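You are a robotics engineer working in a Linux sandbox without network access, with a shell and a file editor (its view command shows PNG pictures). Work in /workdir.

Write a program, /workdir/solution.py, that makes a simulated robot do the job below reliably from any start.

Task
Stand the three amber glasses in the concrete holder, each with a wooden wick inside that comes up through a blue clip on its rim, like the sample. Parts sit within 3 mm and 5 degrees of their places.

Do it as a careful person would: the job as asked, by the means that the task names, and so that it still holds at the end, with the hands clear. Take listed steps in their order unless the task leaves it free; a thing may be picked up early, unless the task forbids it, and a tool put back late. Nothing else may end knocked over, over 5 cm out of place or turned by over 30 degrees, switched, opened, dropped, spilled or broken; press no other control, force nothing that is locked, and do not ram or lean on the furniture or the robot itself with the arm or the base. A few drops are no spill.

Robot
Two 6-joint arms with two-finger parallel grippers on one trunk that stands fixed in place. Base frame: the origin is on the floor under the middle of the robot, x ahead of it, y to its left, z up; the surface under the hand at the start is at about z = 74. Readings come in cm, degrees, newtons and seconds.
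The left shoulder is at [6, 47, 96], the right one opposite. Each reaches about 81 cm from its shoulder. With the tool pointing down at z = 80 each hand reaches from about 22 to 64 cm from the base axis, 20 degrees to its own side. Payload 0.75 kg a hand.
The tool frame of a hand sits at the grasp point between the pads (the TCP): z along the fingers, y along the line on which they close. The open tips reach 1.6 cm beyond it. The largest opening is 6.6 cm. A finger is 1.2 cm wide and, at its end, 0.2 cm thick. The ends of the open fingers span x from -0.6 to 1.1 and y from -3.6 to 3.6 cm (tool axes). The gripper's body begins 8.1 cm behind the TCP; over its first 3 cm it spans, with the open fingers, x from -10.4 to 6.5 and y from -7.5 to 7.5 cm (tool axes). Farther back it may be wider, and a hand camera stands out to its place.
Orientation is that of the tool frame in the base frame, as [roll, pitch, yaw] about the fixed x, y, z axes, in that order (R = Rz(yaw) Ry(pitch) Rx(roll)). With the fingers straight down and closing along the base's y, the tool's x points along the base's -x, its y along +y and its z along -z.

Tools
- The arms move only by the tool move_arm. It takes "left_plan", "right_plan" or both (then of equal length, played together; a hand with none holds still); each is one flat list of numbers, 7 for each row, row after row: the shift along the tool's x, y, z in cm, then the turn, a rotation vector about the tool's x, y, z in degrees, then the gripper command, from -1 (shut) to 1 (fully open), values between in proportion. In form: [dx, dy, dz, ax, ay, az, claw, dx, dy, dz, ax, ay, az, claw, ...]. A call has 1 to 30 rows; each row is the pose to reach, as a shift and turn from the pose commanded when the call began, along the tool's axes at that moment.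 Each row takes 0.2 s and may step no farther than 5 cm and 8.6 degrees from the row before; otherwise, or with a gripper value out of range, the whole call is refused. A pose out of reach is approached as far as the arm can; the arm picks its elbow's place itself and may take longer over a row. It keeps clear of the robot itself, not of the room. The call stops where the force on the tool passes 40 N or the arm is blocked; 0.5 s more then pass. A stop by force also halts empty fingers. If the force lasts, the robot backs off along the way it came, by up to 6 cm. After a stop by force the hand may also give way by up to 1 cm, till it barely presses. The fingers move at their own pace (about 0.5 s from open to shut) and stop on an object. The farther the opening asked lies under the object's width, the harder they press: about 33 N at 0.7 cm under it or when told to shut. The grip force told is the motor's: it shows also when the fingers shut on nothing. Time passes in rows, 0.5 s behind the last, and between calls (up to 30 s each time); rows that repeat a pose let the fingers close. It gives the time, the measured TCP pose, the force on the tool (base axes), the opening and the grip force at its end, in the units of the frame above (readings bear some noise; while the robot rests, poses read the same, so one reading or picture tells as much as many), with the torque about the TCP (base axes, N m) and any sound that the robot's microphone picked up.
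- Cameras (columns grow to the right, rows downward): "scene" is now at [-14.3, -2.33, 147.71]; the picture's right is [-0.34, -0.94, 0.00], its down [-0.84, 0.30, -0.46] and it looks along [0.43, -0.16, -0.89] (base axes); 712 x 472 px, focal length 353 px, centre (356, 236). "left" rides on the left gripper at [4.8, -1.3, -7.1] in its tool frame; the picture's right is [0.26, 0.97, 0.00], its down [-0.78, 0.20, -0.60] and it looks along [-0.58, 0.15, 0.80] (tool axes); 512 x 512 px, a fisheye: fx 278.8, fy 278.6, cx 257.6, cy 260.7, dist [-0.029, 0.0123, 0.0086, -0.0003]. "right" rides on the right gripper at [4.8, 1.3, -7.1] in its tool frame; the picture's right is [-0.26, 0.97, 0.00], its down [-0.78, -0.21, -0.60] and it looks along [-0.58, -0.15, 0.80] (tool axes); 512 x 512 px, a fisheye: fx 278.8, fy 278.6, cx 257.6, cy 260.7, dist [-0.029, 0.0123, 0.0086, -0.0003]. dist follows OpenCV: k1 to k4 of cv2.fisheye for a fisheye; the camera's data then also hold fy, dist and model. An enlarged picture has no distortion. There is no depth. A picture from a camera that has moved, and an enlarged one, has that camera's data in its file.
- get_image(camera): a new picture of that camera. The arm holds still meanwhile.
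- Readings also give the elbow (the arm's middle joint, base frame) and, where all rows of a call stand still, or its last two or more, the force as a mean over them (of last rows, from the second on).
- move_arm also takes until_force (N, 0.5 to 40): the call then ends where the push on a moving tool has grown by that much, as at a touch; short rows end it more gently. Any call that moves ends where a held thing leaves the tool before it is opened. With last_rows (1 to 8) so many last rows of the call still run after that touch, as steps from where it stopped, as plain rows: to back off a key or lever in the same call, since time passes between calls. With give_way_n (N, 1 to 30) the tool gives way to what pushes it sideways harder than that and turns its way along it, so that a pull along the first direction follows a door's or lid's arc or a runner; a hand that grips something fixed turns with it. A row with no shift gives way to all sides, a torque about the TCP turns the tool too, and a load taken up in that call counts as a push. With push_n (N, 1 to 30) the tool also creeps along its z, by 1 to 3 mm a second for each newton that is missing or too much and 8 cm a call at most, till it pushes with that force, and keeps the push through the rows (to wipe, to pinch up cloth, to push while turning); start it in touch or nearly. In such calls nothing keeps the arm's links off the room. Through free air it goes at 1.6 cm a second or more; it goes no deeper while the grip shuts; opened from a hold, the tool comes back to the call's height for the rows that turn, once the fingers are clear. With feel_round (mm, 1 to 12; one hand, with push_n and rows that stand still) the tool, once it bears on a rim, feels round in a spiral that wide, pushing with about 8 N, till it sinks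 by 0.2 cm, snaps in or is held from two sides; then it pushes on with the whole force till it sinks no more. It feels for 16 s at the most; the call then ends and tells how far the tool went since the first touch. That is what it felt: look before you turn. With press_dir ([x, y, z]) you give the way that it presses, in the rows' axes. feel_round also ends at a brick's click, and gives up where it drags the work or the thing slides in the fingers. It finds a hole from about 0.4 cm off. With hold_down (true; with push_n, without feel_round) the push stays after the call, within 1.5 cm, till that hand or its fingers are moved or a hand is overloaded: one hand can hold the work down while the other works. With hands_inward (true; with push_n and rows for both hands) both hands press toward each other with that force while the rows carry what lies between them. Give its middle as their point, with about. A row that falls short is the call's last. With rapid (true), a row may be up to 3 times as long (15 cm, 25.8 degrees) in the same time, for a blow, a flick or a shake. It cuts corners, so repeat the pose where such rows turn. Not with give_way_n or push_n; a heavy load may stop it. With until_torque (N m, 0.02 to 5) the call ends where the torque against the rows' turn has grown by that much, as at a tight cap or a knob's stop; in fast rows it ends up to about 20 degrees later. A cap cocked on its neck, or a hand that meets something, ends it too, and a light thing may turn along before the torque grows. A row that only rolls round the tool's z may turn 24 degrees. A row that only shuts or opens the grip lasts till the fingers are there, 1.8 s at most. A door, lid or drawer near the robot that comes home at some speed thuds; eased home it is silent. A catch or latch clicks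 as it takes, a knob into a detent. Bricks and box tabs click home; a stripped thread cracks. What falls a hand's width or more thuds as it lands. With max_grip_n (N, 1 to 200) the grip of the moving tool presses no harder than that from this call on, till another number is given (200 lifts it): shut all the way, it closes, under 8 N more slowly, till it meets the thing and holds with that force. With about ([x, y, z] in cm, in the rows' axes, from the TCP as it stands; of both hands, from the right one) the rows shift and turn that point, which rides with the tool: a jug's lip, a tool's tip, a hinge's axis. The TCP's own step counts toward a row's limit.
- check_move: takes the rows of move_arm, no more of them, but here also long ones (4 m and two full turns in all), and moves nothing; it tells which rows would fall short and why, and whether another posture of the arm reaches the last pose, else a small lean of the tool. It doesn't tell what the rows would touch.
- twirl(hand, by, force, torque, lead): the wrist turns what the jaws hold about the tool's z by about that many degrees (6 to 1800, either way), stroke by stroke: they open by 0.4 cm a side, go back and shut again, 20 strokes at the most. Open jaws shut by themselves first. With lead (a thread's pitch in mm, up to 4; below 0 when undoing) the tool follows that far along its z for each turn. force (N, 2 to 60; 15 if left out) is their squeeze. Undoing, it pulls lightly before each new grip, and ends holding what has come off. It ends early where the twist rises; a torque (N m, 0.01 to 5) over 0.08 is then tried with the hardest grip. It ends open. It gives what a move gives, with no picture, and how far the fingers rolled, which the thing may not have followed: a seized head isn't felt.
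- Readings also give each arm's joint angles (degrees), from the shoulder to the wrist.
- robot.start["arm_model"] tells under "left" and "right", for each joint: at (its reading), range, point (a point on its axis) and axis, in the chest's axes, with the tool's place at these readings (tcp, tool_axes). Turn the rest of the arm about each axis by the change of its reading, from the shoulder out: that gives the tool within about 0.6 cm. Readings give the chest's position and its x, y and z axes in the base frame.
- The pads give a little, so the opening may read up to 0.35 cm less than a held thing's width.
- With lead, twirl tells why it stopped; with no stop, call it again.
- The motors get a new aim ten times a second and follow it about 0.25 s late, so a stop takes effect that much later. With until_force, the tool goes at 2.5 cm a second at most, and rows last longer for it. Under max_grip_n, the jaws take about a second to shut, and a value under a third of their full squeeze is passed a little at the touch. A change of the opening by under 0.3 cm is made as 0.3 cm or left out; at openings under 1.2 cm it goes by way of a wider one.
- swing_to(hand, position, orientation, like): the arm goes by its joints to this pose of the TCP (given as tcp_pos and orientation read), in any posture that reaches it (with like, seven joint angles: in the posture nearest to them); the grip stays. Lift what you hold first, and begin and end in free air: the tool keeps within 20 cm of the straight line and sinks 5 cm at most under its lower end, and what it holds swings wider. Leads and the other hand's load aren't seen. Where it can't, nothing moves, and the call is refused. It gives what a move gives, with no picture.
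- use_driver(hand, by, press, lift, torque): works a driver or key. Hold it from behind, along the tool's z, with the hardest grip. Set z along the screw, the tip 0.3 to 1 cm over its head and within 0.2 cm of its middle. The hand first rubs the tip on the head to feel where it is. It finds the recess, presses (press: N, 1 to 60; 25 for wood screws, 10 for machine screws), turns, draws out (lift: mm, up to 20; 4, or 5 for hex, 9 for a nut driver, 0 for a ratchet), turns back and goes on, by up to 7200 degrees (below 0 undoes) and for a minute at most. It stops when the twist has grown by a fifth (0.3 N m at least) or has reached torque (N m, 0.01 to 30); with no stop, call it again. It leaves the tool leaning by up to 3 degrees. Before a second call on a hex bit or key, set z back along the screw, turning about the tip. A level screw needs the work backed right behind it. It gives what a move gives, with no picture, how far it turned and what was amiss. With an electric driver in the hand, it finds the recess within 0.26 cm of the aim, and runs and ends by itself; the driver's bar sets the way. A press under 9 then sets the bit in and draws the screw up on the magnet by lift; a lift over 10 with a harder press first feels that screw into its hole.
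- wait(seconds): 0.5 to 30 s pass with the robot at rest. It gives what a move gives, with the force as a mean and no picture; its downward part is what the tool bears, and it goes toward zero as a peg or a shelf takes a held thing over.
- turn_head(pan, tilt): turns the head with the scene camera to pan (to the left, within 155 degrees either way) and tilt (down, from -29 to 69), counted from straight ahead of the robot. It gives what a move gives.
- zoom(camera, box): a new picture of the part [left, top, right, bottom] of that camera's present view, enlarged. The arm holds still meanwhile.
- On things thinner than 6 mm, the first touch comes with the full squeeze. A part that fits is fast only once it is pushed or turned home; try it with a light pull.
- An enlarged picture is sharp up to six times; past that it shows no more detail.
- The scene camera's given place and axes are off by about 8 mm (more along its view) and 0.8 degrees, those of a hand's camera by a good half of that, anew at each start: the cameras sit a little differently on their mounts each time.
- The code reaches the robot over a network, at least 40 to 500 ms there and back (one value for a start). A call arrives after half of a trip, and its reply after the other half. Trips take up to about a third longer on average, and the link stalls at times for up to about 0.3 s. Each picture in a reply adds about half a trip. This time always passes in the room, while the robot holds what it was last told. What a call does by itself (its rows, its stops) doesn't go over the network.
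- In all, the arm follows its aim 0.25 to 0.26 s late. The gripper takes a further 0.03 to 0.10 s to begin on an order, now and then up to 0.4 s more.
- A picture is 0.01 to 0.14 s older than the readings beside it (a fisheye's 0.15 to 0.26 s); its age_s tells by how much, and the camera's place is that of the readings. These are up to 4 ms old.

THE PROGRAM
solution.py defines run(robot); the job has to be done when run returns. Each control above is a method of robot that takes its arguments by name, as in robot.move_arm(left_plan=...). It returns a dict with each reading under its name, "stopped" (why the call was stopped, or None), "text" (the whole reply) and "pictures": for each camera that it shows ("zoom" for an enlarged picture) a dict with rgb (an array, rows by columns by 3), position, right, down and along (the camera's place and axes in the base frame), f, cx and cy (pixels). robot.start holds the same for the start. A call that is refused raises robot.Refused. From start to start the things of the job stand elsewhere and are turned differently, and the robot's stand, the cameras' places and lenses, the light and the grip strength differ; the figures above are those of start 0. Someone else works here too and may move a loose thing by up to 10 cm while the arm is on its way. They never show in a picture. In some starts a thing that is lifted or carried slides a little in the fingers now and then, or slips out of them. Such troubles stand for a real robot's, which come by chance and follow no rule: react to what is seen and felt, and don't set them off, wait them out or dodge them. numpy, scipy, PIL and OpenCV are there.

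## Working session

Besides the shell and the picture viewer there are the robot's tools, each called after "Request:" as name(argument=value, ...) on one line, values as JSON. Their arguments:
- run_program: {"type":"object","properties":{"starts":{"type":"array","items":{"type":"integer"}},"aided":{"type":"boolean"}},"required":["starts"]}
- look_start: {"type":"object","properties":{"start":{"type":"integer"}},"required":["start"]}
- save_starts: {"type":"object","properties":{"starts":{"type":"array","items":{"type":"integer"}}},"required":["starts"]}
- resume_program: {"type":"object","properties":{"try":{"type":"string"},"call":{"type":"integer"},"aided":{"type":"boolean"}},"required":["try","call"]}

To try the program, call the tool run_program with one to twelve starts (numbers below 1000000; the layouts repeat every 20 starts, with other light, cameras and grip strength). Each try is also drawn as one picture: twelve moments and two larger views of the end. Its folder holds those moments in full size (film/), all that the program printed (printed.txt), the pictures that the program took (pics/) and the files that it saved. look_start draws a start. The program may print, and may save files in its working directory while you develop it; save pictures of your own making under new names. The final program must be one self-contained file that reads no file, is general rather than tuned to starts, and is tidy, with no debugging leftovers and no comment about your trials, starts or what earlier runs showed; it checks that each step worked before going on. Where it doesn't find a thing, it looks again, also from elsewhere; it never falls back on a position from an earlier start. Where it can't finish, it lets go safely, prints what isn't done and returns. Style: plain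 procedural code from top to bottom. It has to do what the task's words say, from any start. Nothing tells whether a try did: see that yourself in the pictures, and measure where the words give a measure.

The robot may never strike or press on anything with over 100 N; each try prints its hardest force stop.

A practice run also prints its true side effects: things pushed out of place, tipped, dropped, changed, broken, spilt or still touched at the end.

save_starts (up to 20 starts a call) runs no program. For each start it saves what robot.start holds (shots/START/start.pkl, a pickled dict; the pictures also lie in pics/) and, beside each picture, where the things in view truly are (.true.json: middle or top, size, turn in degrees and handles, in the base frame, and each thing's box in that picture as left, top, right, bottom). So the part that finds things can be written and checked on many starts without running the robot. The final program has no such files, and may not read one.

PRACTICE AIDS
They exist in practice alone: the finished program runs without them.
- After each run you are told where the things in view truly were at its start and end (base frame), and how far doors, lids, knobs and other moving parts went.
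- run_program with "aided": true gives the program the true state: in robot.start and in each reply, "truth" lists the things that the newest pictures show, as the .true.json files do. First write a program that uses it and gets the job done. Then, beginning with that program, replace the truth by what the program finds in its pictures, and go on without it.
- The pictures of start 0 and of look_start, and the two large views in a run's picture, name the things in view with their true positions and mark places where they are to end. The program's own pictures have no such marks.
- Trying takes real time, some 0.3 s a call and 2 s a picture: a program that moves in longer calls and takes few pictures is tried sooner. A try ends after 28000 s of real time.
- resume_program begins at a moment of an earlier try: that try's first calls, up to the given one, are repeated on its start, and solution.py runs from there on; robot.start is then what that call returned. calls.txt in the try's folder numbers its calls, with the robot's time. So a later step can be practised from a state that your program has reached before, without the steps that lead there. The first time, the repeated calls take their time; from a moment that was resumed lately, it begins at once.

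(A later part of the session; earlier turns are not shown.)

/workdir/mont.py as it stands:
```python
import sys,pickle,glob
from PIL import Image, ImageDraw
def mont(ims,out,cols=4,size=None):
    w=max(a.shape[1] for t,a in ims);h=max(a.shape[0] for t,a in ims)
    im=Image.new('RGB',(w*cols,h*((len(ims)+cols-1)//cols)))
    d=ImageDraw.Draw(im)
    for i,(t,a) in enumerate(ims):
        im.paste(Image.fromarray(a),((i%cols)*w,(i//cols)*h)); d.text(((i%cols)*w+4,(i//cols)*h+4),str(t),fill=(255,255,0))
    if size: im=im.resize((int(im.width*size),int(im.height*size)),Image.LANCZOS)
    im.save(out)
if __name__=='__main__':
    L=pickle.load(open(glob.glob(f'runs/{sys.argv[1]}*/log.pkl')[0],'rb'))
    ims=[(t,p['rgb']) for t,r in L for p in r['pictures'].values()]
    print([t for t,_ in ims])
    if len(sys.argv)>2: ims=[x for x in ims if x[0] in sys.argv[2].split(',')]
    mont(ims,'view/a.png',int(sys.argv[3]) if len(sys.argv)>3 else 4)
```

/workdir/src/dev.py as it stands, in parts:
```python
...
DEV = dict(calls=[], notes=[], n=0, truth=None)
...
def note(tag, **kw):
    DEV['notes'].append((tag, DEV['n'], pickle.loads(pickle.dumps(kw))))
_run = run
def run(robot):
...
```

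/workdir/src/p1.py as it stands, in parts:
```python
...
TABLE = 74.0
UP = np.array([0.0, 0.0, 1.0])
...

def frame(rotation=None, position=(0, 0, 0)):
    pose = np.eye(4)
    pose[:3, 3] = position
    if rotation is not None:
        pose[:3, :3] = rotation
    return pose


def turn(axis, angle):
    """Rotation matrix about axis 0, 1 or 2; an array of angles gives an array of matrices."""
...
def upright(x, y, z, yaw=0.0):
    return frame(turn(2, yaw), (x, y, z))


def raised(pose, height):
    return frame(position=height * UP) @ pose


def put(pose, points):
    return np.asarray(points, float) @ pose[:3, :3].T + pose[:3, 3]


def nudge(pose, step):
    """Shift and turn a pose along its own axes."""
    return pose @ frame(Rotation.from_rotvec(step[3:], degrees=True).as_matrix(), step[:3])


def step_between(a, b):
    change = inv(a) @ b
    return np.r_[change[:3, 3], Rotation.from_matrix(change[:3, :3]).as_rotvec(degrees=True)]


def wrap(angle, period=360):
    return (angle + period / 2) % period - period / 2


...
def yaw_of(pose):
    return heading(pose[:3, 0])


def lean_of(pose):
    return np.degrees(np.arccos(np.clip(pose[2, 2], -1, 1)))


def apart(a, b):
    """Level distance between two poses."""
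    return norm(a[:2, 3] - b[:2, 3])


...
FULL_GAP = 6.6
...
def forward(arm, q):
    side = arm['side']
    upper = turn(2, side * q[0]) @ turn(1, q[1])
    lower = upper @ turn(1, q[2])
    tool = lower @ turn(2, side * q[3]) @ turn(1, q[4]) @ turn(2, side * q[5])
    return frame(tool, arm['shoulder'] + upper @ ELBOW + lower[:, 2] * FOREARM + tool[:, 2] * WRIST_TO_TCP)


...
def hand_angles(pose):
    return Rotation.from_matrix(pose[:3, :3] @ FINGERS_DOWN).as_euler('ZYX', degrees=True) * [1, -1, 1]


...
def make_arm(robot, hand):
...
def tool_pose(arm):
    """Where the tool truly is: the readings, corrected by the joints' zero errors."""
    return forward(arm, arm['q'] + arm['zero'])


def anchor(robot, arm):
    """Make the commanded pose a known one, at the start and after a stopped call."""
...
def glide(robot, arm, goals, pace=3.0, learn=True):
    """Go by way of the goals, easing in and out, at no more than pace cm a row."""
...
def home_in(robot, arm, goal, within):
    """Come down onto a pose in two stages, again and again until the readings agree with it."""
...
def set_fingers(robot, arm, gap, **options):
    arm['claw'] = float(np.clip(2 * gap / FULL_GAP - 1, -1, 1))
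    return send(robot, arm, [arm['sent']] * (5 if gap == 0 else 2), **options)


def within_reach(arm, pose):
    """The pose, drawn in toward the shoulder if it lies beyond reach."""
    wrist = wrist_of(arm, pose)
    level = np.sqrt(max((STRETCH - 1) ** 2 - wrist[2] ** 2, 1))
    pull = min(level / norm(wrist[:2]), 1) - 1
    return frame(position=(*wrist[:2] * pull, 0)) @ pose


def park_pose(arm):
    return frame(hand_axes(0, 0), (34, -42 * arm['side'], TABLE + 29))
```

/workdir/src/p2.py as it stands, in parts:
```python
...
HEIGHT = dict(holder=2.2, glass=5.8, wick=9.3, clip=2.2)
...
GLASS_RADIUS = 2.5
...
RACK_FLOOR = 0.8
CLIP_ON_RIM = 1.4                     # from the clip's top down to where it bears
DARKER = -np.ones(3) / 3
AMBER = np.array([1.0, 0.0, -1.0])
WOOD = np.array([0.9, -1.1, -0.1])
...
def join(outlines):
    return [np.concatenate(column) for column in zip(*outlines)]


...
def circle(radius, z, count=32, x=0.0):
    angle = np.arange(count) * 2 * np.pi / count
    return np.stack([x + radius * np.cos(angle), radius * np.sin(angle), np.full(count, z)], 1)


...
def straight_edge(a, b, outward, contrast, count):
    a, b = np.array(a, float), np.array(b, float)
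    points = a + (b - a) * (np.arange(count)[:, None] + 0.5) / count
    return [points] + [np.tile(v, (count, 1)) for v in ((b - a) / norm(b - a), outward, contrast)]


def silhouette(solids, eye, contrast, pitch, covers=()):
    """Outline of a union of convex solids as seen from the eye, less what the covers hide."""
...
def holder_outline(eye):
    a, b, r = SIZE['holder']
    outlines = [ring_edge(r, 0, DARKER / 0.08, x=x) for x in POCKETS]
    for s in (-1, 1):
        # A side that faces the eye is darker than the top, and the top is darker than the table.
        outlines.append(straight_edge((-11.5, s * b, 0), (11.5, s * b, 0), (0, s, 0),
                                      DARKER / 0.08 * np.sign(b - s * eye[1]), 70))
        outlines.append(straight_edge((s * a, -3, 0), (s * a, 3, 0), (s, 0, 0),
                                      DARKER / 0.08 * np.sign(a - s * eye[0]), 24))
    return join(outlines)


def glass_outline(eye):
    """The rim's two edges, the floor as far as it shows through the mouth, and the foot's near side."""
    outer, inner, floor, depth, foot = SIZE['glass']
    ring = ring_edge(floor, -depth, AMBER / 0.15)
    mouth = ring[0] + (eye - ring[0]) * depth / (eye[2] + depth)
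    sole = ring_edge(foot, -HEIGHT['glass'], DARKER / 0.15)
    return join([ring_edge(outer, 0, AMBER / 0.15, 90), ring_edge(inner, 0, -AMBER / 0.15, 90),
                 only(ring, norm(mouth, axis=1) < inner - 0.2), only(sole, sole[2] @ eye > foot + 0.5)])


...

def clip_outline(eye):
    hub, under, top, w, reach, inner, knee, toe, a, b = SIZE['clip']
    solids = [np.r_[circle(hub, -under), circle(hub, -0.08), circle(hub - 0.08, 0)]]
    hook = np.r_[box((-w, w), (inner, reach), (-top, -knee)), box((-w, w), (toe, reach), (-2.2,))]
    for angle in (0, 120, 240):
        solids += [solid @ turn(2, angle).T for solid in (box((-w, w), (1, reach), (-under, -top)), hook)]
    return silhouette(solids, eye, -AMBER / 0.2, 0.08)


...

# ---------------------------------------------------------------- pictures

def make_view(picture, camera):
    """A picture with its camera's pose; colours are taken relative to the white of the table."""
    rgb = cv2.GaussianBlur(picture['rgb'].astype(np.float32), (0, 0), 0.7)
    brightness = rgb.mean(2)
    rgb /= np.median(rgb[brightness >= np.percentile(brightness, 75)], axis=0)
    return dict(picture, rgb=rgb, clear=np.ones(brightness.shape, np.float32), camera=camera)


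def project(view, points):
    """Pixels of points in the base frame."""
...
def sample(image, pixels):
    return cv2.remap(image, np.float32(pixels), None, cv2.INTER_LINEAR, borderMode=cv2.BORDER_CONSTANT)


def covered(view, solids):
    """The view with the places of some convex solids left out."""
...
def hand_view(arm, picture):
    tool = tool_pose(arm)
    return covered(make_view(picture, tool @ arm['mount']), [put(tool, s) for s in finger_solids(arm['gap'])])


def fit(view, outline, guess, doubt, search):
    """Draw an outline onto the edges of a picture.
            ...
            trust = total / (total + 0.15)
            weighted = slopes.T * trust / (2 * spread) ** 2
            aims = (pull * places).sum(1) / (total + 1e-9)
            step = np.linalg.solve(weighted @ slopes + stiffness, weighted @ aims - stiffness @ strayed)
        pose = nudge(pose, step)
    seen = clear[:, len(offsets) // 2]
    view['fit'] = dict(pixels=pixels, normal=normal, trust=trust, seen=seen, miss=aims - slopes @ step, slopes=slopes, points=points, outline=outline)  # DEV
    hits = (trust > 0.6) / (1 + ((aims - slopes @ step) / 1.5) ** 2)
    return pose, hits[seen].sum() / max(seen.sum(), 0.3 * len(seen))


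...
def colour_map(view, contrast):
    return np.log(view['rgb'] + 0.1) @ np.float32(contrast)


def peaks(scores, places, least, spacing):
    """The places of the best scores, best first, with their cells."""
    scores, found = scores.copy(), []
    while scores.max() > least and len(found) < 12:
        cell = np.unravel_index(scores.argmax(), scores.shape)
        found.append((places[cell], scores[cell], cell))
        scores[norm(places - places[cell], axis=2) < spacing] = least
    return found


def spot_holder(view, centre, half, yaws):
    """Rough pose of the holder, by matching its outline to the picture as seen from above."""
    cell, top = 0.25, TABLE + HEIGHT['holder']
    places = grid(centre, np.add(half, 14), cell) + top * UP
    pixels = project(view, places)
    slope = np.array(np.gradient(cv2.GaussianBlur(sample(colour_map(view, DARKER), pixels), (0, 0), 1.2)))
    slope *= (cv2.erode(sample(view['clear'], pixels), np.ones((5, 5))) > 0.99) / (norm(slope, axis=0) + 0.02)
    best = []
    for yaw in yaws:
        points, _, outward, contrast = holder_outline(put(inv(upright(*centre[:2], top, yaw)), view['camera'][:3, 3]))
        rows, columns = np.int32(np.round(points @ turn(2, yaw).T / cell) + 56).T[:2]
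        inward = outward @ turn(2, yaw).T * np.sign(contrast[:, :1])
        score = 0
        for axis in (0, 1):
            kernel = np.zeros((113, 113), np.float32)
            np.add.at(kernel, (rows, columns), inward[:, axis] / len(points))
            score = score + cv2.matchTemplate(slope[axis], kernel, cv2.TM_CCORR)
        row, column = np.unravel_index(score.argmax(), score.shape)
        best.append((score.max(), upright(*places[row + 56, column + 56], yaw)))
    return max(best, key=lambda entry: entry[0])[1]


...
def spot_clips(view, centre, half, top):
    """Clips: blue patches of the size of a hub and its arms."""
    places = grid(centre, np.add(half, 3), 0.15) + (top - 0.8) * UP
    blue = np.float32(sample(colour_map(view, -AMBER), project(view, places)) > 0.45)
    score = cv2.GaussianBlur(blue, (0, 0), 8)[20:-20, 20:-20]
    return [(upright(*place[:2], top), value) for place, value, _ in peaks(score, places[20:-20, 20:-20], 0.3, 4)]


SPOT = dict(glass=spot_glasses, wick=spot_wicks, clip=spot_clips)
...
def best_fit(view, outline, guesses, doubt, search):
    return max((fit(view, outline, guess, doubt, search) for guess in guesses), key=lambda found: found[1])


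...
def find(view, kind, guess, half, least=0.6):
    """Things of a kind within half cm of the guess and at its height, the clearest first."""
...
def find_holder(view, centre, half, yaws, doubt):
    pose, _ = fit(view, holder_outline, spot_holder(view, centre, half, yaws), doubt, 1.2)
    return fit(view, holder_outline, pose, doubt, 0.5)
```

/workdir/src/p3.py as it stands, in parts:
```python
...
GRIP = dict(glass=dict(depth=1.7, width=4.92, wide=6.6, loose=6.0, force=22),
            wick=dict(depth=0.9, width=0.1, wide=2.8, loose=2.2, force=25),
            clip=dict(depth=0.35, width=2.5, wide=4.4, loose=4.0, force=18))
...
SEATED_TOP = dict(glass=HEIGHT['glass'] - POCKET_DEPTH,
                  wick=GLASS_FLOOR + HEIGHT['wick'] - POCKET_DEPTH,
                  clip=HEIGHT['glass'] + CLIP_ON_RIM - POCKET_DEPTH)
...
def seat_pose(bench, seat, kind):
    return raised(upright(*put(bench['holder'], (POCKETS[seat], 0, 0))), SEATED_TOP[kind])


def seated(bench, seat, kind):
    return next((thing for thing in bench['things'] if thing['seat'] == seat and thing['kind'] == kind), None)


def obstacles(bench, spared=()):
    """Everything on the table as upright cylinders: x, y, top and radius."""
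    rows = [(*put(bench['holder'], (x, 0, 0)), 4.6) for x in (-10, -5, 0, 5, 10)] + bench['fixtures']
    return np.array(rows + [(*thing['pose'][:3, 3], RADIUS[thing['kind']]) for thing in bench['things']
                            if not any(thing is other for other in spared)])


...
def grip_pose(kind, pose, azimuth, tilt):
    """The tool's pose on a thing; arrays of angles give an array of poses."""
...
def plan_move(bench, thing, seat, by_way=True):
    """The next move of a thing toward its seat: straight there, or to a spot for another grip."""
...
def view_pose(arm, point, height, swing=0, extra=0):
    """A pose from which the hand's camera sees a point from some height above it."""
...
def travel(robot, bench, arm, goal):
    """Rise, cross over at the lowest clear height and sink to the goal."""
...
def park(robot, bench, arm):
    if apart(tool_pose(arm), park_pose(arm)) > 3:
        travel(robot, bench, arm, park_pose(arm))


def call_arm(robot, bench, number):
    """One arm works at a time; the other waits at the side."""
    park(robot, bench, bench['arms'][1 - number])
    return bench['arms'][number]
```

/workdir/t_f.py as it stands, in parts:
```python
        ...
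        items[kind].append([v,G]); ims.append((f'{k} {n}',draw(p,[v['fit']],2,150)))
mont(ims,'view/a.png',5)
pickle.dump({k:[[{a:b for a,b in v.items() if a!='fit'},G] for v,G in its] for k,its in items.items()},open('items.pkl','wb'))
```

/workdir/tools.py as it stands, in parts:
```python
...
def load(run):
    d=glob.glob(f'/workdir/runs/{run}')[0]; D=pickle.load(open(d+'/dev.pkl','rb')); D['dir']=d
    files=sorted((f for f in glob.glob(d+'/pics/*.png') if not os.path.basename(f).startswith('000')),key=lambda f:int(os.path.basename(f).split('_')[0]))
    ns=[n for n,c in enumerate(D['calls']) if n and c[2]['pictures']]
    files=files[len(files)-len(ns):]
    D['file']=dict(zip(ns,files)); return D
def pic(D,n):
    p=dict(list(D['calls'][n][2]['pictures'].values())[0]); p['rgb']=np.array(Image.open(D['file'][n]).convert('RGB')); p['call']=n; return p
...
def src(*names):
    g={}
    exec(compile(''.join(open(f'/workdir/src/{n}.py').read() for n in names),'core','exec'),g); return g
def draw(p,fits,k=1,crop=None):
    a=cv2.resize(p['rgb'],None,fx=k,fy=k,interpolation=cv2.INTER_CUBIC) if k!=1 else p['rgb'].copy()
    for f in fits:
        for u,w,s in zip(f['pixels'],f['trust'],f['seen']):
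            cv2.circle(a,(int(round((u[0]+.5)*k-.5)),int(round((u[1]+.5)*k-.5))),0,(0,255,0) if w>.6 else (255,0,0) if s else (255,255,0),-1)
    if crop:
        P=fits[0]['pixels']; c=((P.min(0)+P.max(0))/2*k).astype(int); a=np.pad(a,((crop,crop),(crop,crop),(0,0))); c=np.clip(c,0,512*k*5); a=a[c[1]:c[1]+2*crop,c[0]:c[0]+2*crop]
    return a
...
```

```bash
cd /workdir && sed -i 's/len(found) < 12/len(found) < 20/' src/p2.py && cat > src/p4.py <<'EOF'


# ---------------------------------------------------------------- taking stock

LOOSE_TOP = dict(glass=TABLE + HEIGHT['glass'], wick=TABLE + RACK_FLOOR + HEIGHT['wick'], clip=TABLE + HEIGHT['clip'])
FLAT = (2, 2, 0.01, 0.01, 0.01, 5)
HOLDER_VIEWS = ((22, 0, 0), (21, 50, 0), (19, 20, 20), (26, -25, 15), (21, -50, 0))


def hand_picture(robot, arm):
    return robot.get_image(camera=arm['hand'])['pictures'][arm['hand']]


def look(robot, arm):
    return hand_view(arm, hand_picture(robot, arm))


def scene_view(robot, bench):
    """Two enlarged pictures side by side that show the table, with the arms out of the way."""
    for arm in bench['arms']:
        park(robot, bench, arm)
    whole = robot.start['pictures']['scene']
    rows, columns = whole['rgb'].shape[:2]
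    width = int(0.68 * whole['f'])
    height = round(width * rows / columns)
    top = (rows - height) // 2
    left, right = (robot.zoom(camera='scene', box=[x, top, x + width, top + height])['pictures']['zoom']
                   for x in (columns // 2 - width, columns // 2))
    axes = Rotation.from_matrix(np.stack([left[name] for name in ('right', 'down', 'along')], 1)).as_matrix()
    return make_view(dict(left, rgb=np.hstack([left['rgb'], right['rgb']])),
                     frame(axes, left['position'] + bench['scene_shift']))


def sight_holder(robot, bench, number):
    """See the holder from all round with one hand; the fingers in view tell how its camera sits."""
    arm, shots = call_arm(robot, bench, number), []
    for height, swing, extra in HOLDER_VIEWS:
        travel(robot, bench, arm, view_pose(arm, bench['holder'][:3, 3], height, swing, extra))
        shots.append((arm['q'], hand_picture(robot, arm)))
    slips = [step_between(np.eye(4), fit(make_view(picture, arm['mount']), finger_outline, np.eye(4),
                                         (0.4, 0.4, 0.4, 0.35, 0.35, 0.35), 0.8)[0]) for _, picture in shots]
    arm['mount'] = inv(nudge(np.eye(4), np.median(slips, axis=0))) @ arm['mount']
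    sights, holder = [], bench['holder']
    for q, picture in shots:
        view = hand_view(dict(arm, q=q), picture)
        fits = [find_holder(view, holder[:2, 3], (half, half), yaw_of(holder) + np.arange(-9, 10, 3), (2, 2, 2, 15, 15, 15))
                for half in (2, 4, 7)]
        pose, quality = max(fits, key=lambda entry: entry[1])
        note('sight', arm=dict(arm, q=q), call=picture['call'], pose=pose, quality=quality)  # DEV
        if quality > 0.72:
            sights.append((number, q, inv(view['camera']) @ pose))
    return sights


def calibrate(robot, bench):
    """Find the joints' zero errors with which all sightings agree on where the holder is."""
    arms, rough = bench['arms'], bench['holder']
    sights = sight_holder(robot, bench, 1) + sight_holder(robot, bench, 0)

    def unpack(x):
        mounts = [nudge(np.eye(4), np.r_[0, 0, 0, slip]) @ arm['mount'] for arm, slip in zip(arms, x[12:18].reshape(2, 3))]
        return x[:12].reshape(2, 6), mounts, upright(x[18], x[19], rough[2, 3], x[20])

    def misses(x):
        zeros, mounts, holder = unpack(x)
        errors = [step_between(holder, forward(arms[i], q + zeros[i]) @ mounts[i] @ seen) for i, q, seen in sights]
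        return np.r_[x[:12] / 2, x[12:18] / 0.3, (np.reshape(errors, (-1, 6)) / (0.08, 0.08, 0.1, 0.7, 0.3, 0.2)).ravel()]

    result = least_squares(misses, np.r_[np.zeros(18), rough[:2, 3], yaw_of(rough)], loss='soft_l1', f_scale=2)
    zeros, mounts, bench['holder'] = unpack(result.x)
    for arm, zero, mount in zip(arms, zeros, mounts):
        arm.update(zero=zero, mount=mount)
    bench['scene_shift'] = bench['scene_shift'] + bench['holder'][:3, 3] - rough[:3, 3]
    note('calibrated', bench=dict(bench, scene=None), misses=misses(result.x))  # DEV
    say('calibrated', len(sights), round(result.cost), bench['holder'][:2, 3])  # DEV


def move_holder(bench, pose):
    change = pose @ inv(bench['holder'])
    for thing in bench['things']:
        if thing['seat'] is not None:
            thing['pose'] = change @ thing['pose']
    bench['holder'] = pose


def on_a_glass(view, pose):
    """Whether there is amber under the arms of a clip."""
    ring = put(pose, np.array([circle(radius, -CLIP_ON_RIM) for radius in (1.8, 2.2)]))
    return (sample(colour_map(view, AMBER), project(view, ring)) > 0.2).mean() > 0.33


def spot_loose(bench, view, kind, centre, half):
    """Poses of what looks like a loose thing of this kind, the likeliest first."""
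    if kind == 'wick':
        poses = find(view, kind, upright(*centre, LOOSE_TOP[kind]), half, 0.72)
    else:
        poses = [pose for pose, _ in SPOT[kind](view, centre, half, LOOSE_TOP[kind])]
    if kind == 'clip':
        poses = [pose for pose in poses if not on_a_glass(view, pose)]
    taken = bench['ruled_out'] + [thing['pose'] for thing in bench['things'] if thing['seat'] is not None]
    return [pose for pose in poses if all(apart(pose, other) > 4 for other in taken)]


def survey(robot, bench):
    """List the loose things anew from the head's camera."""
    view = bench['scene'] = scene_view(robot, bench)
    old = bench['holder']
    holder, quality = find_holder(view, old[:2, 3], (12, 12), yaw_of(old) + np.arange(-30, 31, 5), FLAT)
    if quality > 0.35 and apart(holder, old) > 1.2:
        move_holder(bench, holder)
    centre, half = (bench['holder'][0, 3] - 4, 2), (19, 55)
    if not bench['ruled_out']:
        for pose, _ in spot_clips(view, centre, half, TABLE + 8.4):
            if on_a_glass(view, pose):
                bench['ruled_out'].append(pose)
                bench['fixtures'] += [(*pose[:2, 3], TABLE + 11.2, 3.3), (*pose[:2, 3], TABLE + 1.5, 8)]
    before = [thing for thing in bench['things'] if thing['seat'] is None]
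    bench['things'] = [thing for thing in bench['things'] if thing['seat'] is not None]
    for kind in GRIP:
        missing = sum(seated(bench, seat, kind) is None for seat in range(3))
        for pose in spot_loose(bench, view, kind, centre, half)[:missing]:
            known = [thing for thing in before if thing['kind'] == kind and apart(thing['pose'], pose) < 2]
            bench['things'].append(known[0] if known else dict(kind=kind, pose=pose, seat=None))
            if kind == 'wick' and not known:
                bench['fixtures'].append((*pose[:2, 3], TABLE + 1.8, 3.2))
    note('survey', bench=dict(bench, scene=None))  # DEV
    say('survey', *(sum(t['kind'] == k and t['seat'] is None for t in bench['things']) for k in GRIP), 'sample', len(bench['ruled_out']))  # DEV


def set_up(robot):
    arms = [make_arm(robot, hand) for hand in ('left', 'right')]
    bench = dict(arms=arms, things=[], fixtures=[], ruled_out=[], scene_shift=np.zeros(3))
    for arm in arms:
        anchor(robot, arm)
        glide(robot, arm, [park_pose(arm)], 4)
    robot.turn_head(pan=0, tilt=53)
    bench['holder'], _ = find_holder(scene_view(robot, bench), (45, 0), (20, 30), range(0, 180, 6), FLAT)
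    calibrate(robot, bench)
    survey(robot, bench)
    return bench


# ---------------------------------------------------------------- handling

def relocate(view, thing, half):
    """Update a loose thing from a hand's view; tells whether it is still about where it was."""
    found = find(view, thing['kind'], thing['pose'], half)
    found = sorted((pose for pose in found if apart(pose, thing['pose']) < 1.5 * half),
                   key=lambda pose: apart(pose, thing['pose']))
    note('relocate', thing=thing, found=found, camera=view['camera'], call=view['call'])  # DEV
    if found:
        thing['pose'] = found[0]
    return bool(found)


def examine(robot, bench, thing, number):
    arm = call_arm(robot, bench, number)
    set_fingers(robot, arm, FULL_GAP)
    point = thing['pose'][:3, 3] - 0.3 * HEIGHT[thing['kind']] * UP
    travel(robot, bench, arm, view_pose(arm, point, 17, 0, 10))
    return relocate(look(robot, arm), thing, 2.5)


def measure_hold(view, arm):
    """Find how the held thing sits in the fingers; tells whether it is there."""
    kind, tool = arm['load']['kind'], tool_pose(arm)
    guess = tool @ arm['hold']
    if kind == 'wick':
        swung = [nudge(guess, np.array([0, 0, 0, 0, angle, 0])) for angle in range(-15, 16, 3)]
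        pose, quality = best_fit(view, held_wick_outline, swung, (0.2, 0.05, 0.4, 1, 4, 3), 0.4)
    elif kind == 'glass':
        pose, quality = best_fit(view, glass_outline, [raised(guess, -slid) for slid in (0, 0.5, 1)],
                                 (0.4, 0.08, 0.4, 1, 6, 0.1), 0.4)
    else:
        pose, quality = fit(view, clip_outline, guess, (0.3, 0.3, 0.3, 5, 5, 6), 0.4)
    note('hold', kind=kind, guess=guess, pose=pose, quality=quality, arm=arm, call=view['call'])  # DEV
    if quality < 0.5 or abs(arm['gap'] - GRIP[kind]['width']) > 0.45:
        say('hold lost', kind, round(quality, 2), arm['gap'])  # DEV
        return False
    arm['hold'], arm['load']['pose'] = inv(tool) @ pose, pose
    return True


def pick(robot, bench, thing, move):
    arm, kind = call_arm(robot, bench, move['arm']), thing['kind']
    grip, hover = GRIP[kind], GRIP[kind]['depth'] + 2.3
    set_fingers(robot, arm, grip['wide'])
    if not travel(robot, bench, arm, raised(grip_pose(kind, thing['pose'], move['start'], move['tilt']), hover)):
        return False
    if not relocate(look(robot, arm), thing, 1.2):
        return False
    goal = grip_pose(kind, thing['pose'], move['start'], move['tilt'])
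    if not (glide(robot, arm, [raised(goal, hover), raised(goal, 1.8)], 1.0) and home_in(robot, arm, goal, 0.25)):
        return False
    note('at grip', goal=goal, arm=arm)  # DEV
    set_fingers(robot, arm, 0, max_grip_n=grip['force'])
    if abs(arm['gap'] - grip['width']) > 0.45:
        return False
    pose = thing['pose'] if kind == 'clip' else upright(*thing['pose'][:3, 3], move['start'])
    arm['load'], arm['hold'] = thing, inv(tool_pose(arm)) @ pose
    arm['hold'][1, 3] = 0
    thing['seat'] = None
    return glide(robot, arm, [raised(goal, 2.0)], 0.7, learn=False) and measure_hold(look(robot, arm), arm)


def past_load(view, arm):
    """The view without what the held thing hides."""
    kind, pose = arm['load']['kind'], arm['load']['pose']
    if kind == 'clip':
        solids = clip_solids()
    else:
        radius = GLASS_RADIUS if kind == 'glass' else 0.6
        solids = [np.r_[circle(radius, 0, 12), circle(radius, -HEIGHT[kind], 12)],
                  circle(max(radius, 1.1), -HEIGHT[kind], 12)]
    return covered(view, [put(pose, solid) for solid in solids])


def find_seat(view, bench, seat, kind):
    """Where the top of a thing is to end and where it is to go in, as this view shows them."""
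    if kind == 'glass':
        others = [put(thing['pose'], np.r_[circle(GLASS_RADIUS, 0, 12), circle(GLASS_RADIUS, -5, 12)])
                  for thing in bench['things'] if thing['seat'] is not None and thing['kind'] == 'glass']
        holder, quality = fit(covered(view, others), holder_outline, bench['holder'], (0.25, 0.25, 0.2, 0.5, 0.4, 0.3), 0.5)
        note('seat', kind=kind, seat=seat, guess=bench['holder'], pose=holder, quality=quality, camera=view['camera'], call=view['call'])  # DEV
        place = seat_pose(dict(holder=holder), seat, kind)
        return (place, place) if quality > 0.5 else None
    glass, wick = seated(bench, seat, 'glass'), seated(bench, seat, 'wick')
    rim, quality = fit(view, glass_outline, glass['pose'], (0.4, 0.4, 0.3, 0.7, 0.7, 0.1), 0.5)
    note('seat', kind=kind, seat=seat, guess=glass['pose'], pose=rim, quality=quality, camera=view['camera'], call=view['call'])  # DEV
    place = upright(*rim[:3, 3] + (SEATED_TOP[kind] - SEATED_TOP['glass']) * UP)
    if quality < 0.5:
        return None
    return place, frame(position=(*(wick['pose'] - glass['pose'])[:2, 3], 0)) @ place if kind == 'clip' else place


def put_down(robot, bench, move):
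    """Carry the held thing to its seat or spot, lower it and let go."""
    arm, seat = bench['arms'][move['arm']], move['seat']
    thing = arm['load']
    kind = thing['kind']
    yaw = yaw_of(thing['pose']) + move['end'] - hand_angles(tool_pose(arm))[0]
    if kind == 'clip' and seat is not None:
        yaw += wrap(yaw_of(seated(bench, seat, 'wick')['pose']) - yaw, 180)
    place = entry = move['spot'] if seat is None else seat_pose(bench, seat, kind)
    depth = 0.3 if seat is None else dict(glass=1.0, wick=5.25, clip=4.05)[kind]

    def tool_for(pose, height):
        return upright(*pose[:3, 3] + height * UP, yaw) @ inv(arm['hold'])

    if not travel(robot, bench, arm, tool_for(place, depth + 1.8)):
        return False
    view = look(robot, arm)
    if not measure_hold(view, arm):
        return False
    if seat is not None:
        found = find_seat(past_load(view, arm), bench, seat, kind)
        if found is None:
            say('seat not seen', kind)  # DEV
            return False
        place, entry = found
    if not home_in(robot, arm, tool_for(entry, depth + 0.4), 0.1):
        return False
    note('entry', goal=tool_for(entry, depth + 0.4), arm=arm, view=look(robot, arm)['call'])  # DEV
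    if depth > 2 and not glide(robot, arm, [tool_for(entry, depth - 1), tool_for(place, 1.8)], 0.7):
        return False
    if kind == 'wick' and not home_in(robot, arm, tool_for(place, 0.5), 0.08):
        return False
    if not glide(robot, arm, [tool_for(place, dict(glass=0.1, wick=0, clip=-0.5)[kind])], 0.4, learn=False):
        return False
    note('down', goal=tool_for(place, 0), arm=arm, view=look(robot, arm)['call'])  # DEV
    set_fingers(robot, arm, GRIP[kind]['loose'])
    thing.update(pose=upright(*place[:3, 3], yaw), seat=seat)
    arm['load'] = None
    glide(robot, arm, [within_reach(arm, raised(tool_pose(arm), 5))], 0.8, learn=False)
    set_fingers(robot, arm, FULL_GAP)
    return seat is None or check_seat(look(robot, arm), bench, seat)


def check_seat(view, bench, seat):
    """Whether all that has been put into a seat sits as it should."""
    glass, wick, clip = (seated(bench, seat, kind) for kind in GRIP)
    out = []  # DEV
    if clip:
        clip['pose'], quality = fit(view, clip_outline, clip['pose'], (0.4, 0.4, 0.4, 5, 5, 10), 0.5)
        out.append(quality)  # DEV
        view = covered(view, [put(clip['pose'], solid) for solid in clip_solids()])
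    rim, quality = fit(view, glass_outline, glass['pose'], (0.4, 0.4, 0.3, 4, 4, 0.1), 0.5)
    out.append(quality)  # DEV
    note('check', glass=glass, rim=rim, wick=wick, clip=clip, camera=view['camera'], call=view['call'])  # DEV
    if not wick:
        glass['pose'] = rim
    elif not clip:
        guess = upright(*rim[:3, 3] + (SEATED_TOP['wick'] - SEATED_TOP['glass']) * UP, yaw_of(wick['pose']))
        pose, quality = fit(view, wick_outline, guess, (0.5, 0.5, 0.05, 0.5, 0.5, 4), 0.5)
        wick['pose'] = frame(position=(glass['pose'] - rim)[:3, 3]) @ pose
        out.append(quality)  # DEV
    top = (clip or wick or glass)['pose']  # DEV
    say('check', seat, np.round(out, 2), (top - (rim if clip else glass['pose'] if wick else seat_pose(bench, seat, 'glass')))[:3, 3], round(lean_of(top), 1))  # DEV
    return True


def let_go(robot, bench, arm):
    set_fingers(robot, arm, FULL_GAP)
    arm['load'] = None
    glide(robot, arm, [within_reach(arm, raised(tool_pose(arm), 6))], 1.0, learn=False)


def open_seats(bench):
    """What is to be done next: the glasses first, then wick and clip for one glass after the other."""
    glasses = [(seat, 'glass') for seat in range(3) if not seated(bench, seat, 'glass')]
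    return glasses or [(seat, kind) for seat in range(3) for kind in ('wick', 'clip') if not seated(bench, seat, kind)][:1]


def choose(bench):
    """The hardest of the open seats, and the thing that gets there most easily."""
    options = []
    for seat, kind in open_seats(bench):
        loose = [thing for thing in bench['things'] if thing['kind'] == kind and thing['seat'] is None]
        moves = [(plan_move(bench, thing, seat), thing, seat) for thing in loose]
        options += sorted((entry for entry in moves if entry[0]['cost'] < np.inf), key=lambda entry: entry[0]['cost'])[:1]
    return max(options, key=lambda entry: entry[0]['cost'], default=None)


def run(robot):
    bench = set_up(robot)
    troubles = 0
    while open_seats(bench) and troubles < 3:
        choice = choose(bench)
        done = False
        if choice:
            move, thing, seat = choice
            if examine(robot, bench, thing, move['arm']):
                move = plan_move(bench, thing, seat)
                say(thing['kind'], thing['pose'][:2, 3], 'LR'[move['arm']], move['tilt'], move['start'], round(move['end']), move['seat'])  # DEV
                done = move['cost'] < np.inf and pick(robot, bench, thing, move) and put_down(robot, bench, move)
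        if not done:
            troubles += 1
            say('trouble')  # DEV
            for arm in bench['arms']:
                let_go(robot, bench, arm)
            survey(robot, bench)
    for arm in bench['arms']:
        park(robot, bench, arm)
EOF
python3 - <<'EOF'
s=open('/workdir/src/p2.py').read()
s=s.replace('''def clip_outline(eye):
    hub,''','''def clip_solids():
    hub,''').replace('''    return silhouette(solids, eye, -AMBER / 0.2, 0.08)''','''    return solids


def clip_outline(eye):
    return silhouette(clip_solids(), eye, -AMBER / 0.2, 0.08)''')
open('/workdir/src/p2.py','w').write(s)
s=open('/workdir/src/dev.py').read()
s=s.replace("_run = run","def say(*a): print(DEV['n'], *a)\n_run = run")
open('/workdir/src/dev.py','w').write(s)
EOF
cat > build.sh <<'EOF'
#!/bin/sh
cd /workdir && cat src/p1.py src/p2.py src/p3.py src/p4.py src/dev.py > solution.py && python3 -m py_compile solution.py && (python3 -m pyflakes solution.py 2>/dev/null | head; true)
EOF
chmod +x build.sh && ./build.sh
```

```text
(no output)
```

Request:
run_program(starts=[0], aided=true)

```text
start 0: the program ran to its end; ended at 273 s after 121 calls; force stops 0; side effects: none; picture: runs/014_start0/film.png
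truly, at the start (base frame, cm): amber glass middle [46.1, 20.5, 76.9], turned 135.0 degrees; wooden wick middle [44.3, -15.5, 79.4], turned -73.0 degrees; blue centring clip middle [31.0, -21.9, 75.1], turned -115.0 degrees; amber glass middle [30.1, -9.2, 76.9], turned 11.0 degrees; wooden wick middle [45.0, -19.7, 79.4], turned -93.0 degrees; blue centring clip middle [27.8, 10.7, 75.1], turned 104.0 degrees; amber glass middle [31.4, 20.3, 76.9], turned 149.0 degrees; wooden wick middle [45.6, -23.8, 79.4], turned -66.0 degrees; blue centring clip middle [37.7, -36.3, 75.1], turned 42.0 degrees; wick rack middle [45.0, -19.7, 74.9], turned -81.0 degrees; grey concrete holder middle [40.5, 3.0, 75.1], turned -90.0 degrees; desk socket switch middle [52.3, -25.5, 77.0], turned to 12.0 degrees (shut -12.0, open 12.0); warming table plug middle [52.6, -29.7, 78.0], turned 90.0 degrees; glued sample middle [36.3, 29.7, 79.5], turned -90.0 degrees; green felt pad middle [53.0, 15.0, 75.1]; black bottle cap middle [61.0, 21.0, 83.2], turned 74.0 degrees
truly, at the end (base frame, cm): amber glass middle [40.4, 3.0, 78.1], turned 84.0 degrees; wooden wick middle [44.3, -15.5, 79.4], turned -73.0 degrees; blue centring clip middle [31.0, -21.9, 75.1], turned -115.0 degrees; amber glass middle [40.4, -5.3, 78.1], turned 10.0 degrees; wooden wick middle [45.0, -19.7, 79.4], turned -93.0 degrees; blue centring clip middle [27.8, 10.7, 75.1], turned 104.0 degrees; amber glass middle [40.5, 11.1, 78.1], turned 119.0 degrees; wooden wick middle [45.6, -23.8, 79.4], turned -66.0 degrees; blue centring clip middle [37.7, -36.3, 75.1], turned 42.0 degrees; glued sample middle [36.3, 29.7, 79.5], turned -90.0 degrees; gift box lid middle [55.0, 34.5, 77.1], turned 86.0 degrees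; brown gift box middle [55.0, 34.5, 75.7], turned 86.0 degrees; black bottle cap middle [61.0, 21.0, 83.2], turned 74.0 degrees; upright wick middle [64.8, 35.2, 77.7], turned 90.0 degrees; lavender oil bottle middle [61.0, 21.0, 78.8], turned 74.0 degrees; upright wick middle [68.2, 39.0, 77.7], turned 90.0 degrees
truly, parts that move: desk socket switch turns from -12 (shut) to 12 (open) degrees: 12 at the start, 12 to 12 on the way, 12 at the end; brown clothes peg jaw turns from 0 (shut) to 12 (open) degrees: -0 at the start, -0 to -0 on the way, -0 at the end
28 calibrated 10 13 [40.6   3.29]
32 survey 3 3 3 sample 1
35 glass [46.14 20.78] L 5 0 -50 1
55 check 1 [0.84] [-0.17 -0.04  0.08] 0.8
59 glass [30.5  -8.98] R 0 60 60 0
79 check 0 [0.88] [ 0.04 -0.04  0.13] 0.0
83 glass [31.33 20.51] L 0 -30 -60 2
94 seat not seen glass
94 trouble
101 survey 1 3 3 sample 1
104 trouble
111 survey 1 3 3 sample 1
114 trouble
121 survey 1 3 3 sample 1
calls 121 pics 43 cpu 25
```

```bash
cd /workdir && cat >> tools.py <<'EOF'
def arm_at(D,n,g):
    """the arm (with calibration) as it stood for the picture of call n"""
    p=pic(D,n); hand=D['calls'][n][1]['camera']
    B=[kw for t,c,kw in D['notes'] if t=='calibrated'][-1]['bench']; arm=dict([a for a in B['arms'] if a['hand']==hand][0])
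    r=[c[2] for c in D['calls'][:n] if hand+'_tcp_pos' in c[2]][-1]; g['take_readings'](arm,r); return arm,p
def truth_at(D,n,kind):
    out=[]
    for x in D['calls'][n][2].get('truth') or []:
        if x['name'].split()[-1]==kind and x['name'] not in('upright wick',): out.append(x)
    return out
EOF
cat > t_seat.py <<'EOF'
from tools import *
import sys
g=src('p1','p2','p3'); globals().update(g)
D=load(sys.argv[1]); ims=[]; tags=sys.argv[2].split(',')
for t,n,kw in D['notes']:
    if t not in tags: continue
    n=kw.get('call') or kw.get('view'); arm,p=arm_at(D,n,g); v=hand_view(arm,p); fits=[]
    def show(out,pose):
        pts=out(put(inv(pose),v['camera'][:3,3]))[0]; u=project(v,put(pose,pts)); fits.append(dict(pixels=u,trust=np.ones(len(u)),seen=np.ones(len(u),bool)))
    if t=='seat':
        out=holder_outline if kw['kind']=='glass' else glass_outline
        fit(v,out,kw['pose'],(.001,)*6,.05); fits.append(v['fit']); print(n,t,round(kw['quality'],2),step_between(kw['guess'],kw['pose']))
    if t=='hold':
        fit(v,dict(OUTLINE,wick=held_wick_outline)[kw['kind']],kw['pose'],(.001,)*6,.05); fits.append(v['fit']); print(n,t,round(kw['quality'],2),step_between(kw['guess'],kw['pose']))
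    if t in('entry','down'): print(n,t,(tool_pose(arm)-kw['goal'])[:3,3],[(x['centre'],x['tilt']) for x in truth_at(D,n,kw['arm']['load']['kind']) if norm(x['centre'][:2]-kw['goal'][:2,3])<3])
    ims.append((f'{n} {t}',draw(p,fits)[:400]))
mont(ims[:int(sys.argv[3]) if len(sys.argv)>3 else 6],'view/a.png',3)
EOF
python3 t_seat.py 014_start0 hold,entry,down; python3 t_seat.py 014_start0 seat,entry
```

```text
44 hold 0.8 [-0.01  0.    0.02  0.21 -0.55  0.  ]
46 hold 0.76 [ 0.01  0.01 -0.01 -0.33 -0.31  0.  ]
49 entry [0.01 0.07 0.06] [([40.4, 3.1, 79.7], 1)]
51 down [-0.02  0.02  0.19] [([40.4, 3.0, 78.4], 1)]
68 hold 0.83 [ 0.09 -0.01 -0.01 -0.02 -0.14 -0.  ]
70 hold 0.7 [-0.   -0.02 -0.    0.1  -0.24  0.  ]
73 entry [ 0.04 -0.02  0.18] [([40.4, -5.3, 79.8], 0)]
75 down [0.1  0.   0.08] [([40.4, -5.3, 78.3], 0)]
92 hold 0.84 [-0.13  0.02  0.03  0.16 -0.13 -0.  ]
94 hold 0.8 [ 0.   -0.01 -0.    0.01 -0.1  -0.  ]
46 seat 0.7 [-0.09  0.2   0.23 -0.32  0.44 -0.12]
49 entry [0.01 0.07 0.06] [([40.4, 3.1, 79.7], 1)]
70 seat 0.55 [-0.04 -0.02  0.23 -0.05  0.01 -0.  ]
73 entry [ 0.04 -0.02  0.18] [([40.4, -5.3, 79.8], 0)]
94 seat 0.46 [-0.02  0.13  0.17 -0.01 -0.12  0.01]
```

View /workdir/view/a.png

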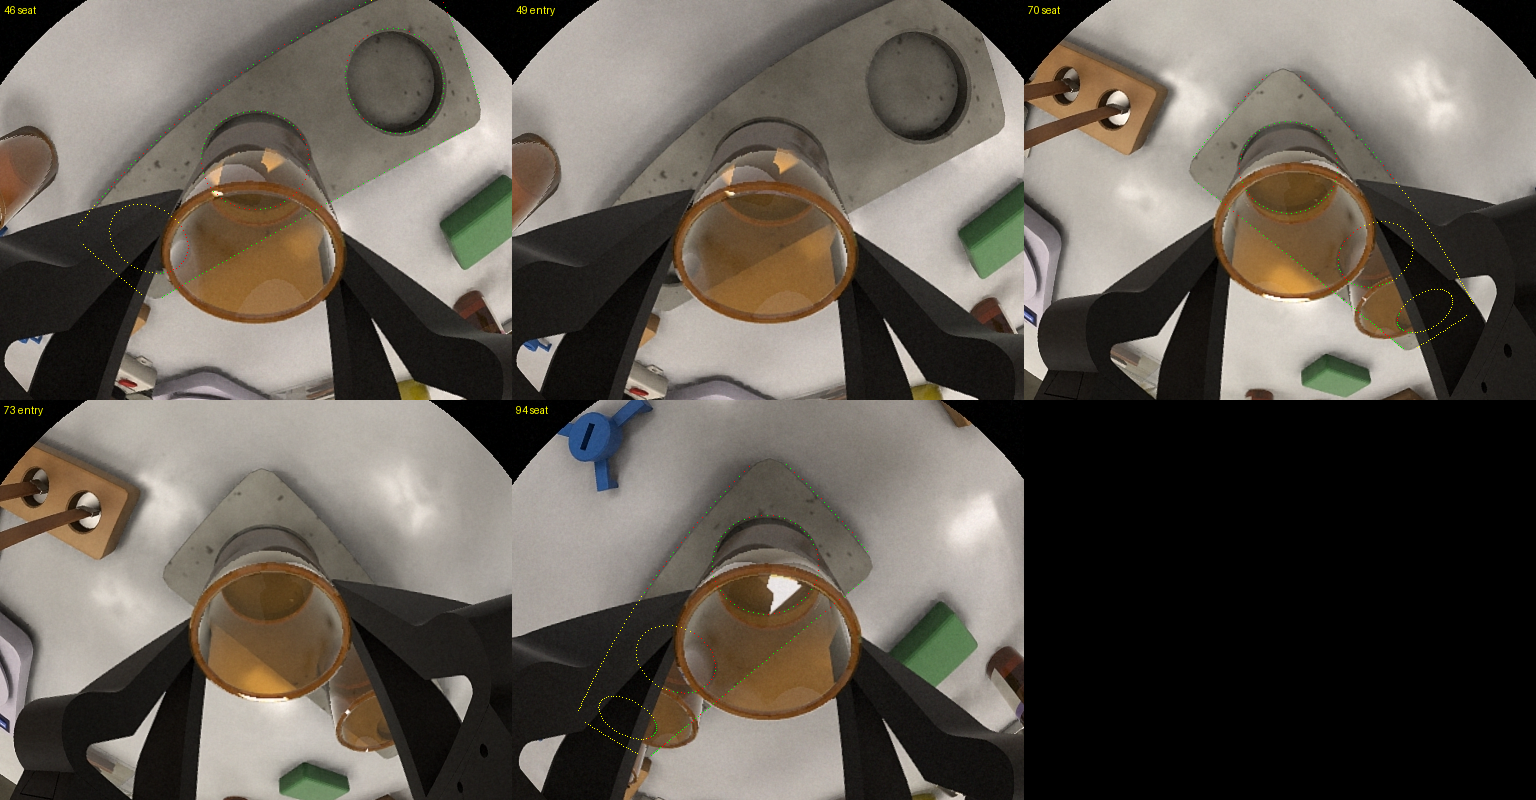

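```bash
cd /workdir && cat > t_h.py <<'EOF'
from tools import *
g=src('p1','p2','p3'); globals().update(g)
D=load('014_start0'); V=[]
for t,n,kw in D['notes']:
    if t=='seat':
        arm,p=arm_at(D,kw['call'],g); v=hand_view(arm,p); hp=[k['pose'] for a,b,k in D['notes'] if a=='hold' and k['call']==kw['call']][0]
        v=covered(v,[put(hp,np.r_[circle(2.5,0,12),circle(2.5,-5.8,12)])]); V.append((v,kw['guess']))
        H=kw['pose']; print([np.median(sample(v['rgb'],project(v,put(H,P))[None])[0],axis=0) for P in (box(np.linspace(-11,11,9),(3.5,-3.5),(0,)),box(np.linspace(-11,11,9),(4.4,-4.4),(0,)))])
for c in ((-1/3,-1/3,-1/3),(0,0,-1),(.5,0,-1.5),(.5,.5,-2),(0,1.5,-2.5),(1,1,-3)):
    def out(eye):
        o=holder_outline(eye); m=(o[0][:,0]*0==0)&(np.arange(len(o[0]))>=180)&(o[3][:,0]<0); o[3][m]=np.array(c)/.08; return o
    print(c,[(round(q,2),step_between(G,P)[:3]) for v,G in V for P,q in [fit(v,out,G,(.25,.25,.2,.5,.4,.3),.5)]])
EOF
python3 t_h.py
```

```text
[array([0.65, 0.57, 0.54], dtype=float32), array([0.68, 0.6 , 0.54], dtype=float32)]
[array([0.59, 0.45, 0.28], dtype=float32), array([0.68, 0.56, 0.48], dtype=float32)]
[array([0.54, 0.45, 0.33], dtype=float32), array([0.65, 0.52, 0.37], dtype=float32)]
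(-0.3333333333333333, -0.3333333333333333, -0.3333333333333333) [(np.float64(0.7), array([-0.09,  0.2 ,  0.23])), (np.float64(0.66), array([-0.04, -0.05,  0.22])), (np.float64(0.63), array([-0.01,  0.1 ,  0.15]))]
(0, 0, -1) [(np.float64(0.73), array([-0.08,  0.19,  0.22])), (np.float64(0.71), array([-0.04, -0.05,  0.22])), (np.float64(0.69), array([-0.02,  0.09,  0.13]))]
(0.5, 0, -1.5) [(np.float64(0.76), array([-0.09,  0.18,  0.18])), (np.float64(0.74), array([-0.03, -0.05,  0.21])), (np.float64(0.73), array([-0.03,  0.09,  0.13]))]
(0.5, 0.5, -2) [(np.float64(0.79), array([-0.1 ,  0.18,  0.18])), (np.float64(0.75), array([-0.03, -0.05,  0.21])), (np.float64(0.74), array([-0.03,  0.09,  0.12]))]
(0, 1.5, -2.5) [(np.float64(0.8), array([-0.09,  0.17,  0.17])), (np.float64(0.75), array([-0.03, -0.06,  0.21])), (np.float64(0.75), array([-0.03,  0.09,  0.12]))]
(1, 1, -3) [(np.float64(0.82), array([-0.09,  0.17,  0.16])), (np.float64(0.76), array([-0.03, -0.06,  0.2 ])), (np.float64(0.78), array([-0.04,  0.08,  0.11]))]
```

```bash
cd /workdir && python3 - <<'EOF'
s=open('/workdir/src/p2.py').read()
old=s[s.index("    for s in (-1, 1):\n        # A side"):s.index("def glass_outline")]
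s=s.replace(old,'''    for s in (-1, 1):
        # A side that faces the eye is darker than the top, and the top is darker than the table.
        outlines.append(straight_edge((-11.5, s * b, 0), (11.5, s * b, 0), (0, s, 0),
                                      (CONCRETE if s * eye[1] < b else -DARKER) / 0.08, 70))
        outlines.append(straight_edge((s * a, -3, 0), (s * a, 3, 0), (s, 0, 0),
                                      (CONCRETE if s * eye[0] < a else -DARKER) / 0.08, 36))
    return join(outlines)


''')
s=s.replace("AMBER = np","CONCRETE = np.array([0.3, 0.3, -1.6])\nAMBER = np")
s=s.replace("np.sign(contrast[:, :1])","np.sign(-contrast[:, 2:])")
s=s.replace("inward = outward @ turn(2, yaw).T * np.sign(-contrast[:, 2:])","inward = outward @ turn(2, yaw).T * np.sign(contrast[:, 2:])")
s=s.replace("0.3 * len(seen)","0.2 * len(seen)")
open('/workdir/src/p2.py','w').write(s)
s=open('/workdir/src/p4.py').read()
s=s.replace("(place, place) if quality > 0.5","(place, place) if quality > 0.4")
open('/workdir/src/p4.py','w').write(s)
EOF
./build.sh; grep -n "get_image\|swing" runs/014_start0/calls.txt | sed -n 1,3p; sed -n 80,95p runs/014_start0/calls.txt | cut -c1-100
```

```text
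1:1 0.8 s swing_to
3:3 5.8 s swing_to
9:9 17.1 s get_image
80 178.6 s move_arm
81 179.6 s move_arm
82 184.6 s move_arm
83 184.7 s get_image
84 185.9 s move_arm
85 189.7 s move_arm
86 189.8 s get_image
87 192.7 s move_arm
88 194.7 s move_arm
89 196.5 s move_arm
90 198.7 s move_arm
91 201.3 s move_arm
92 201.4 s get_image
93 206.0 s move_arm
94 206.3 s get_image
95 208.6 s move_arm
```

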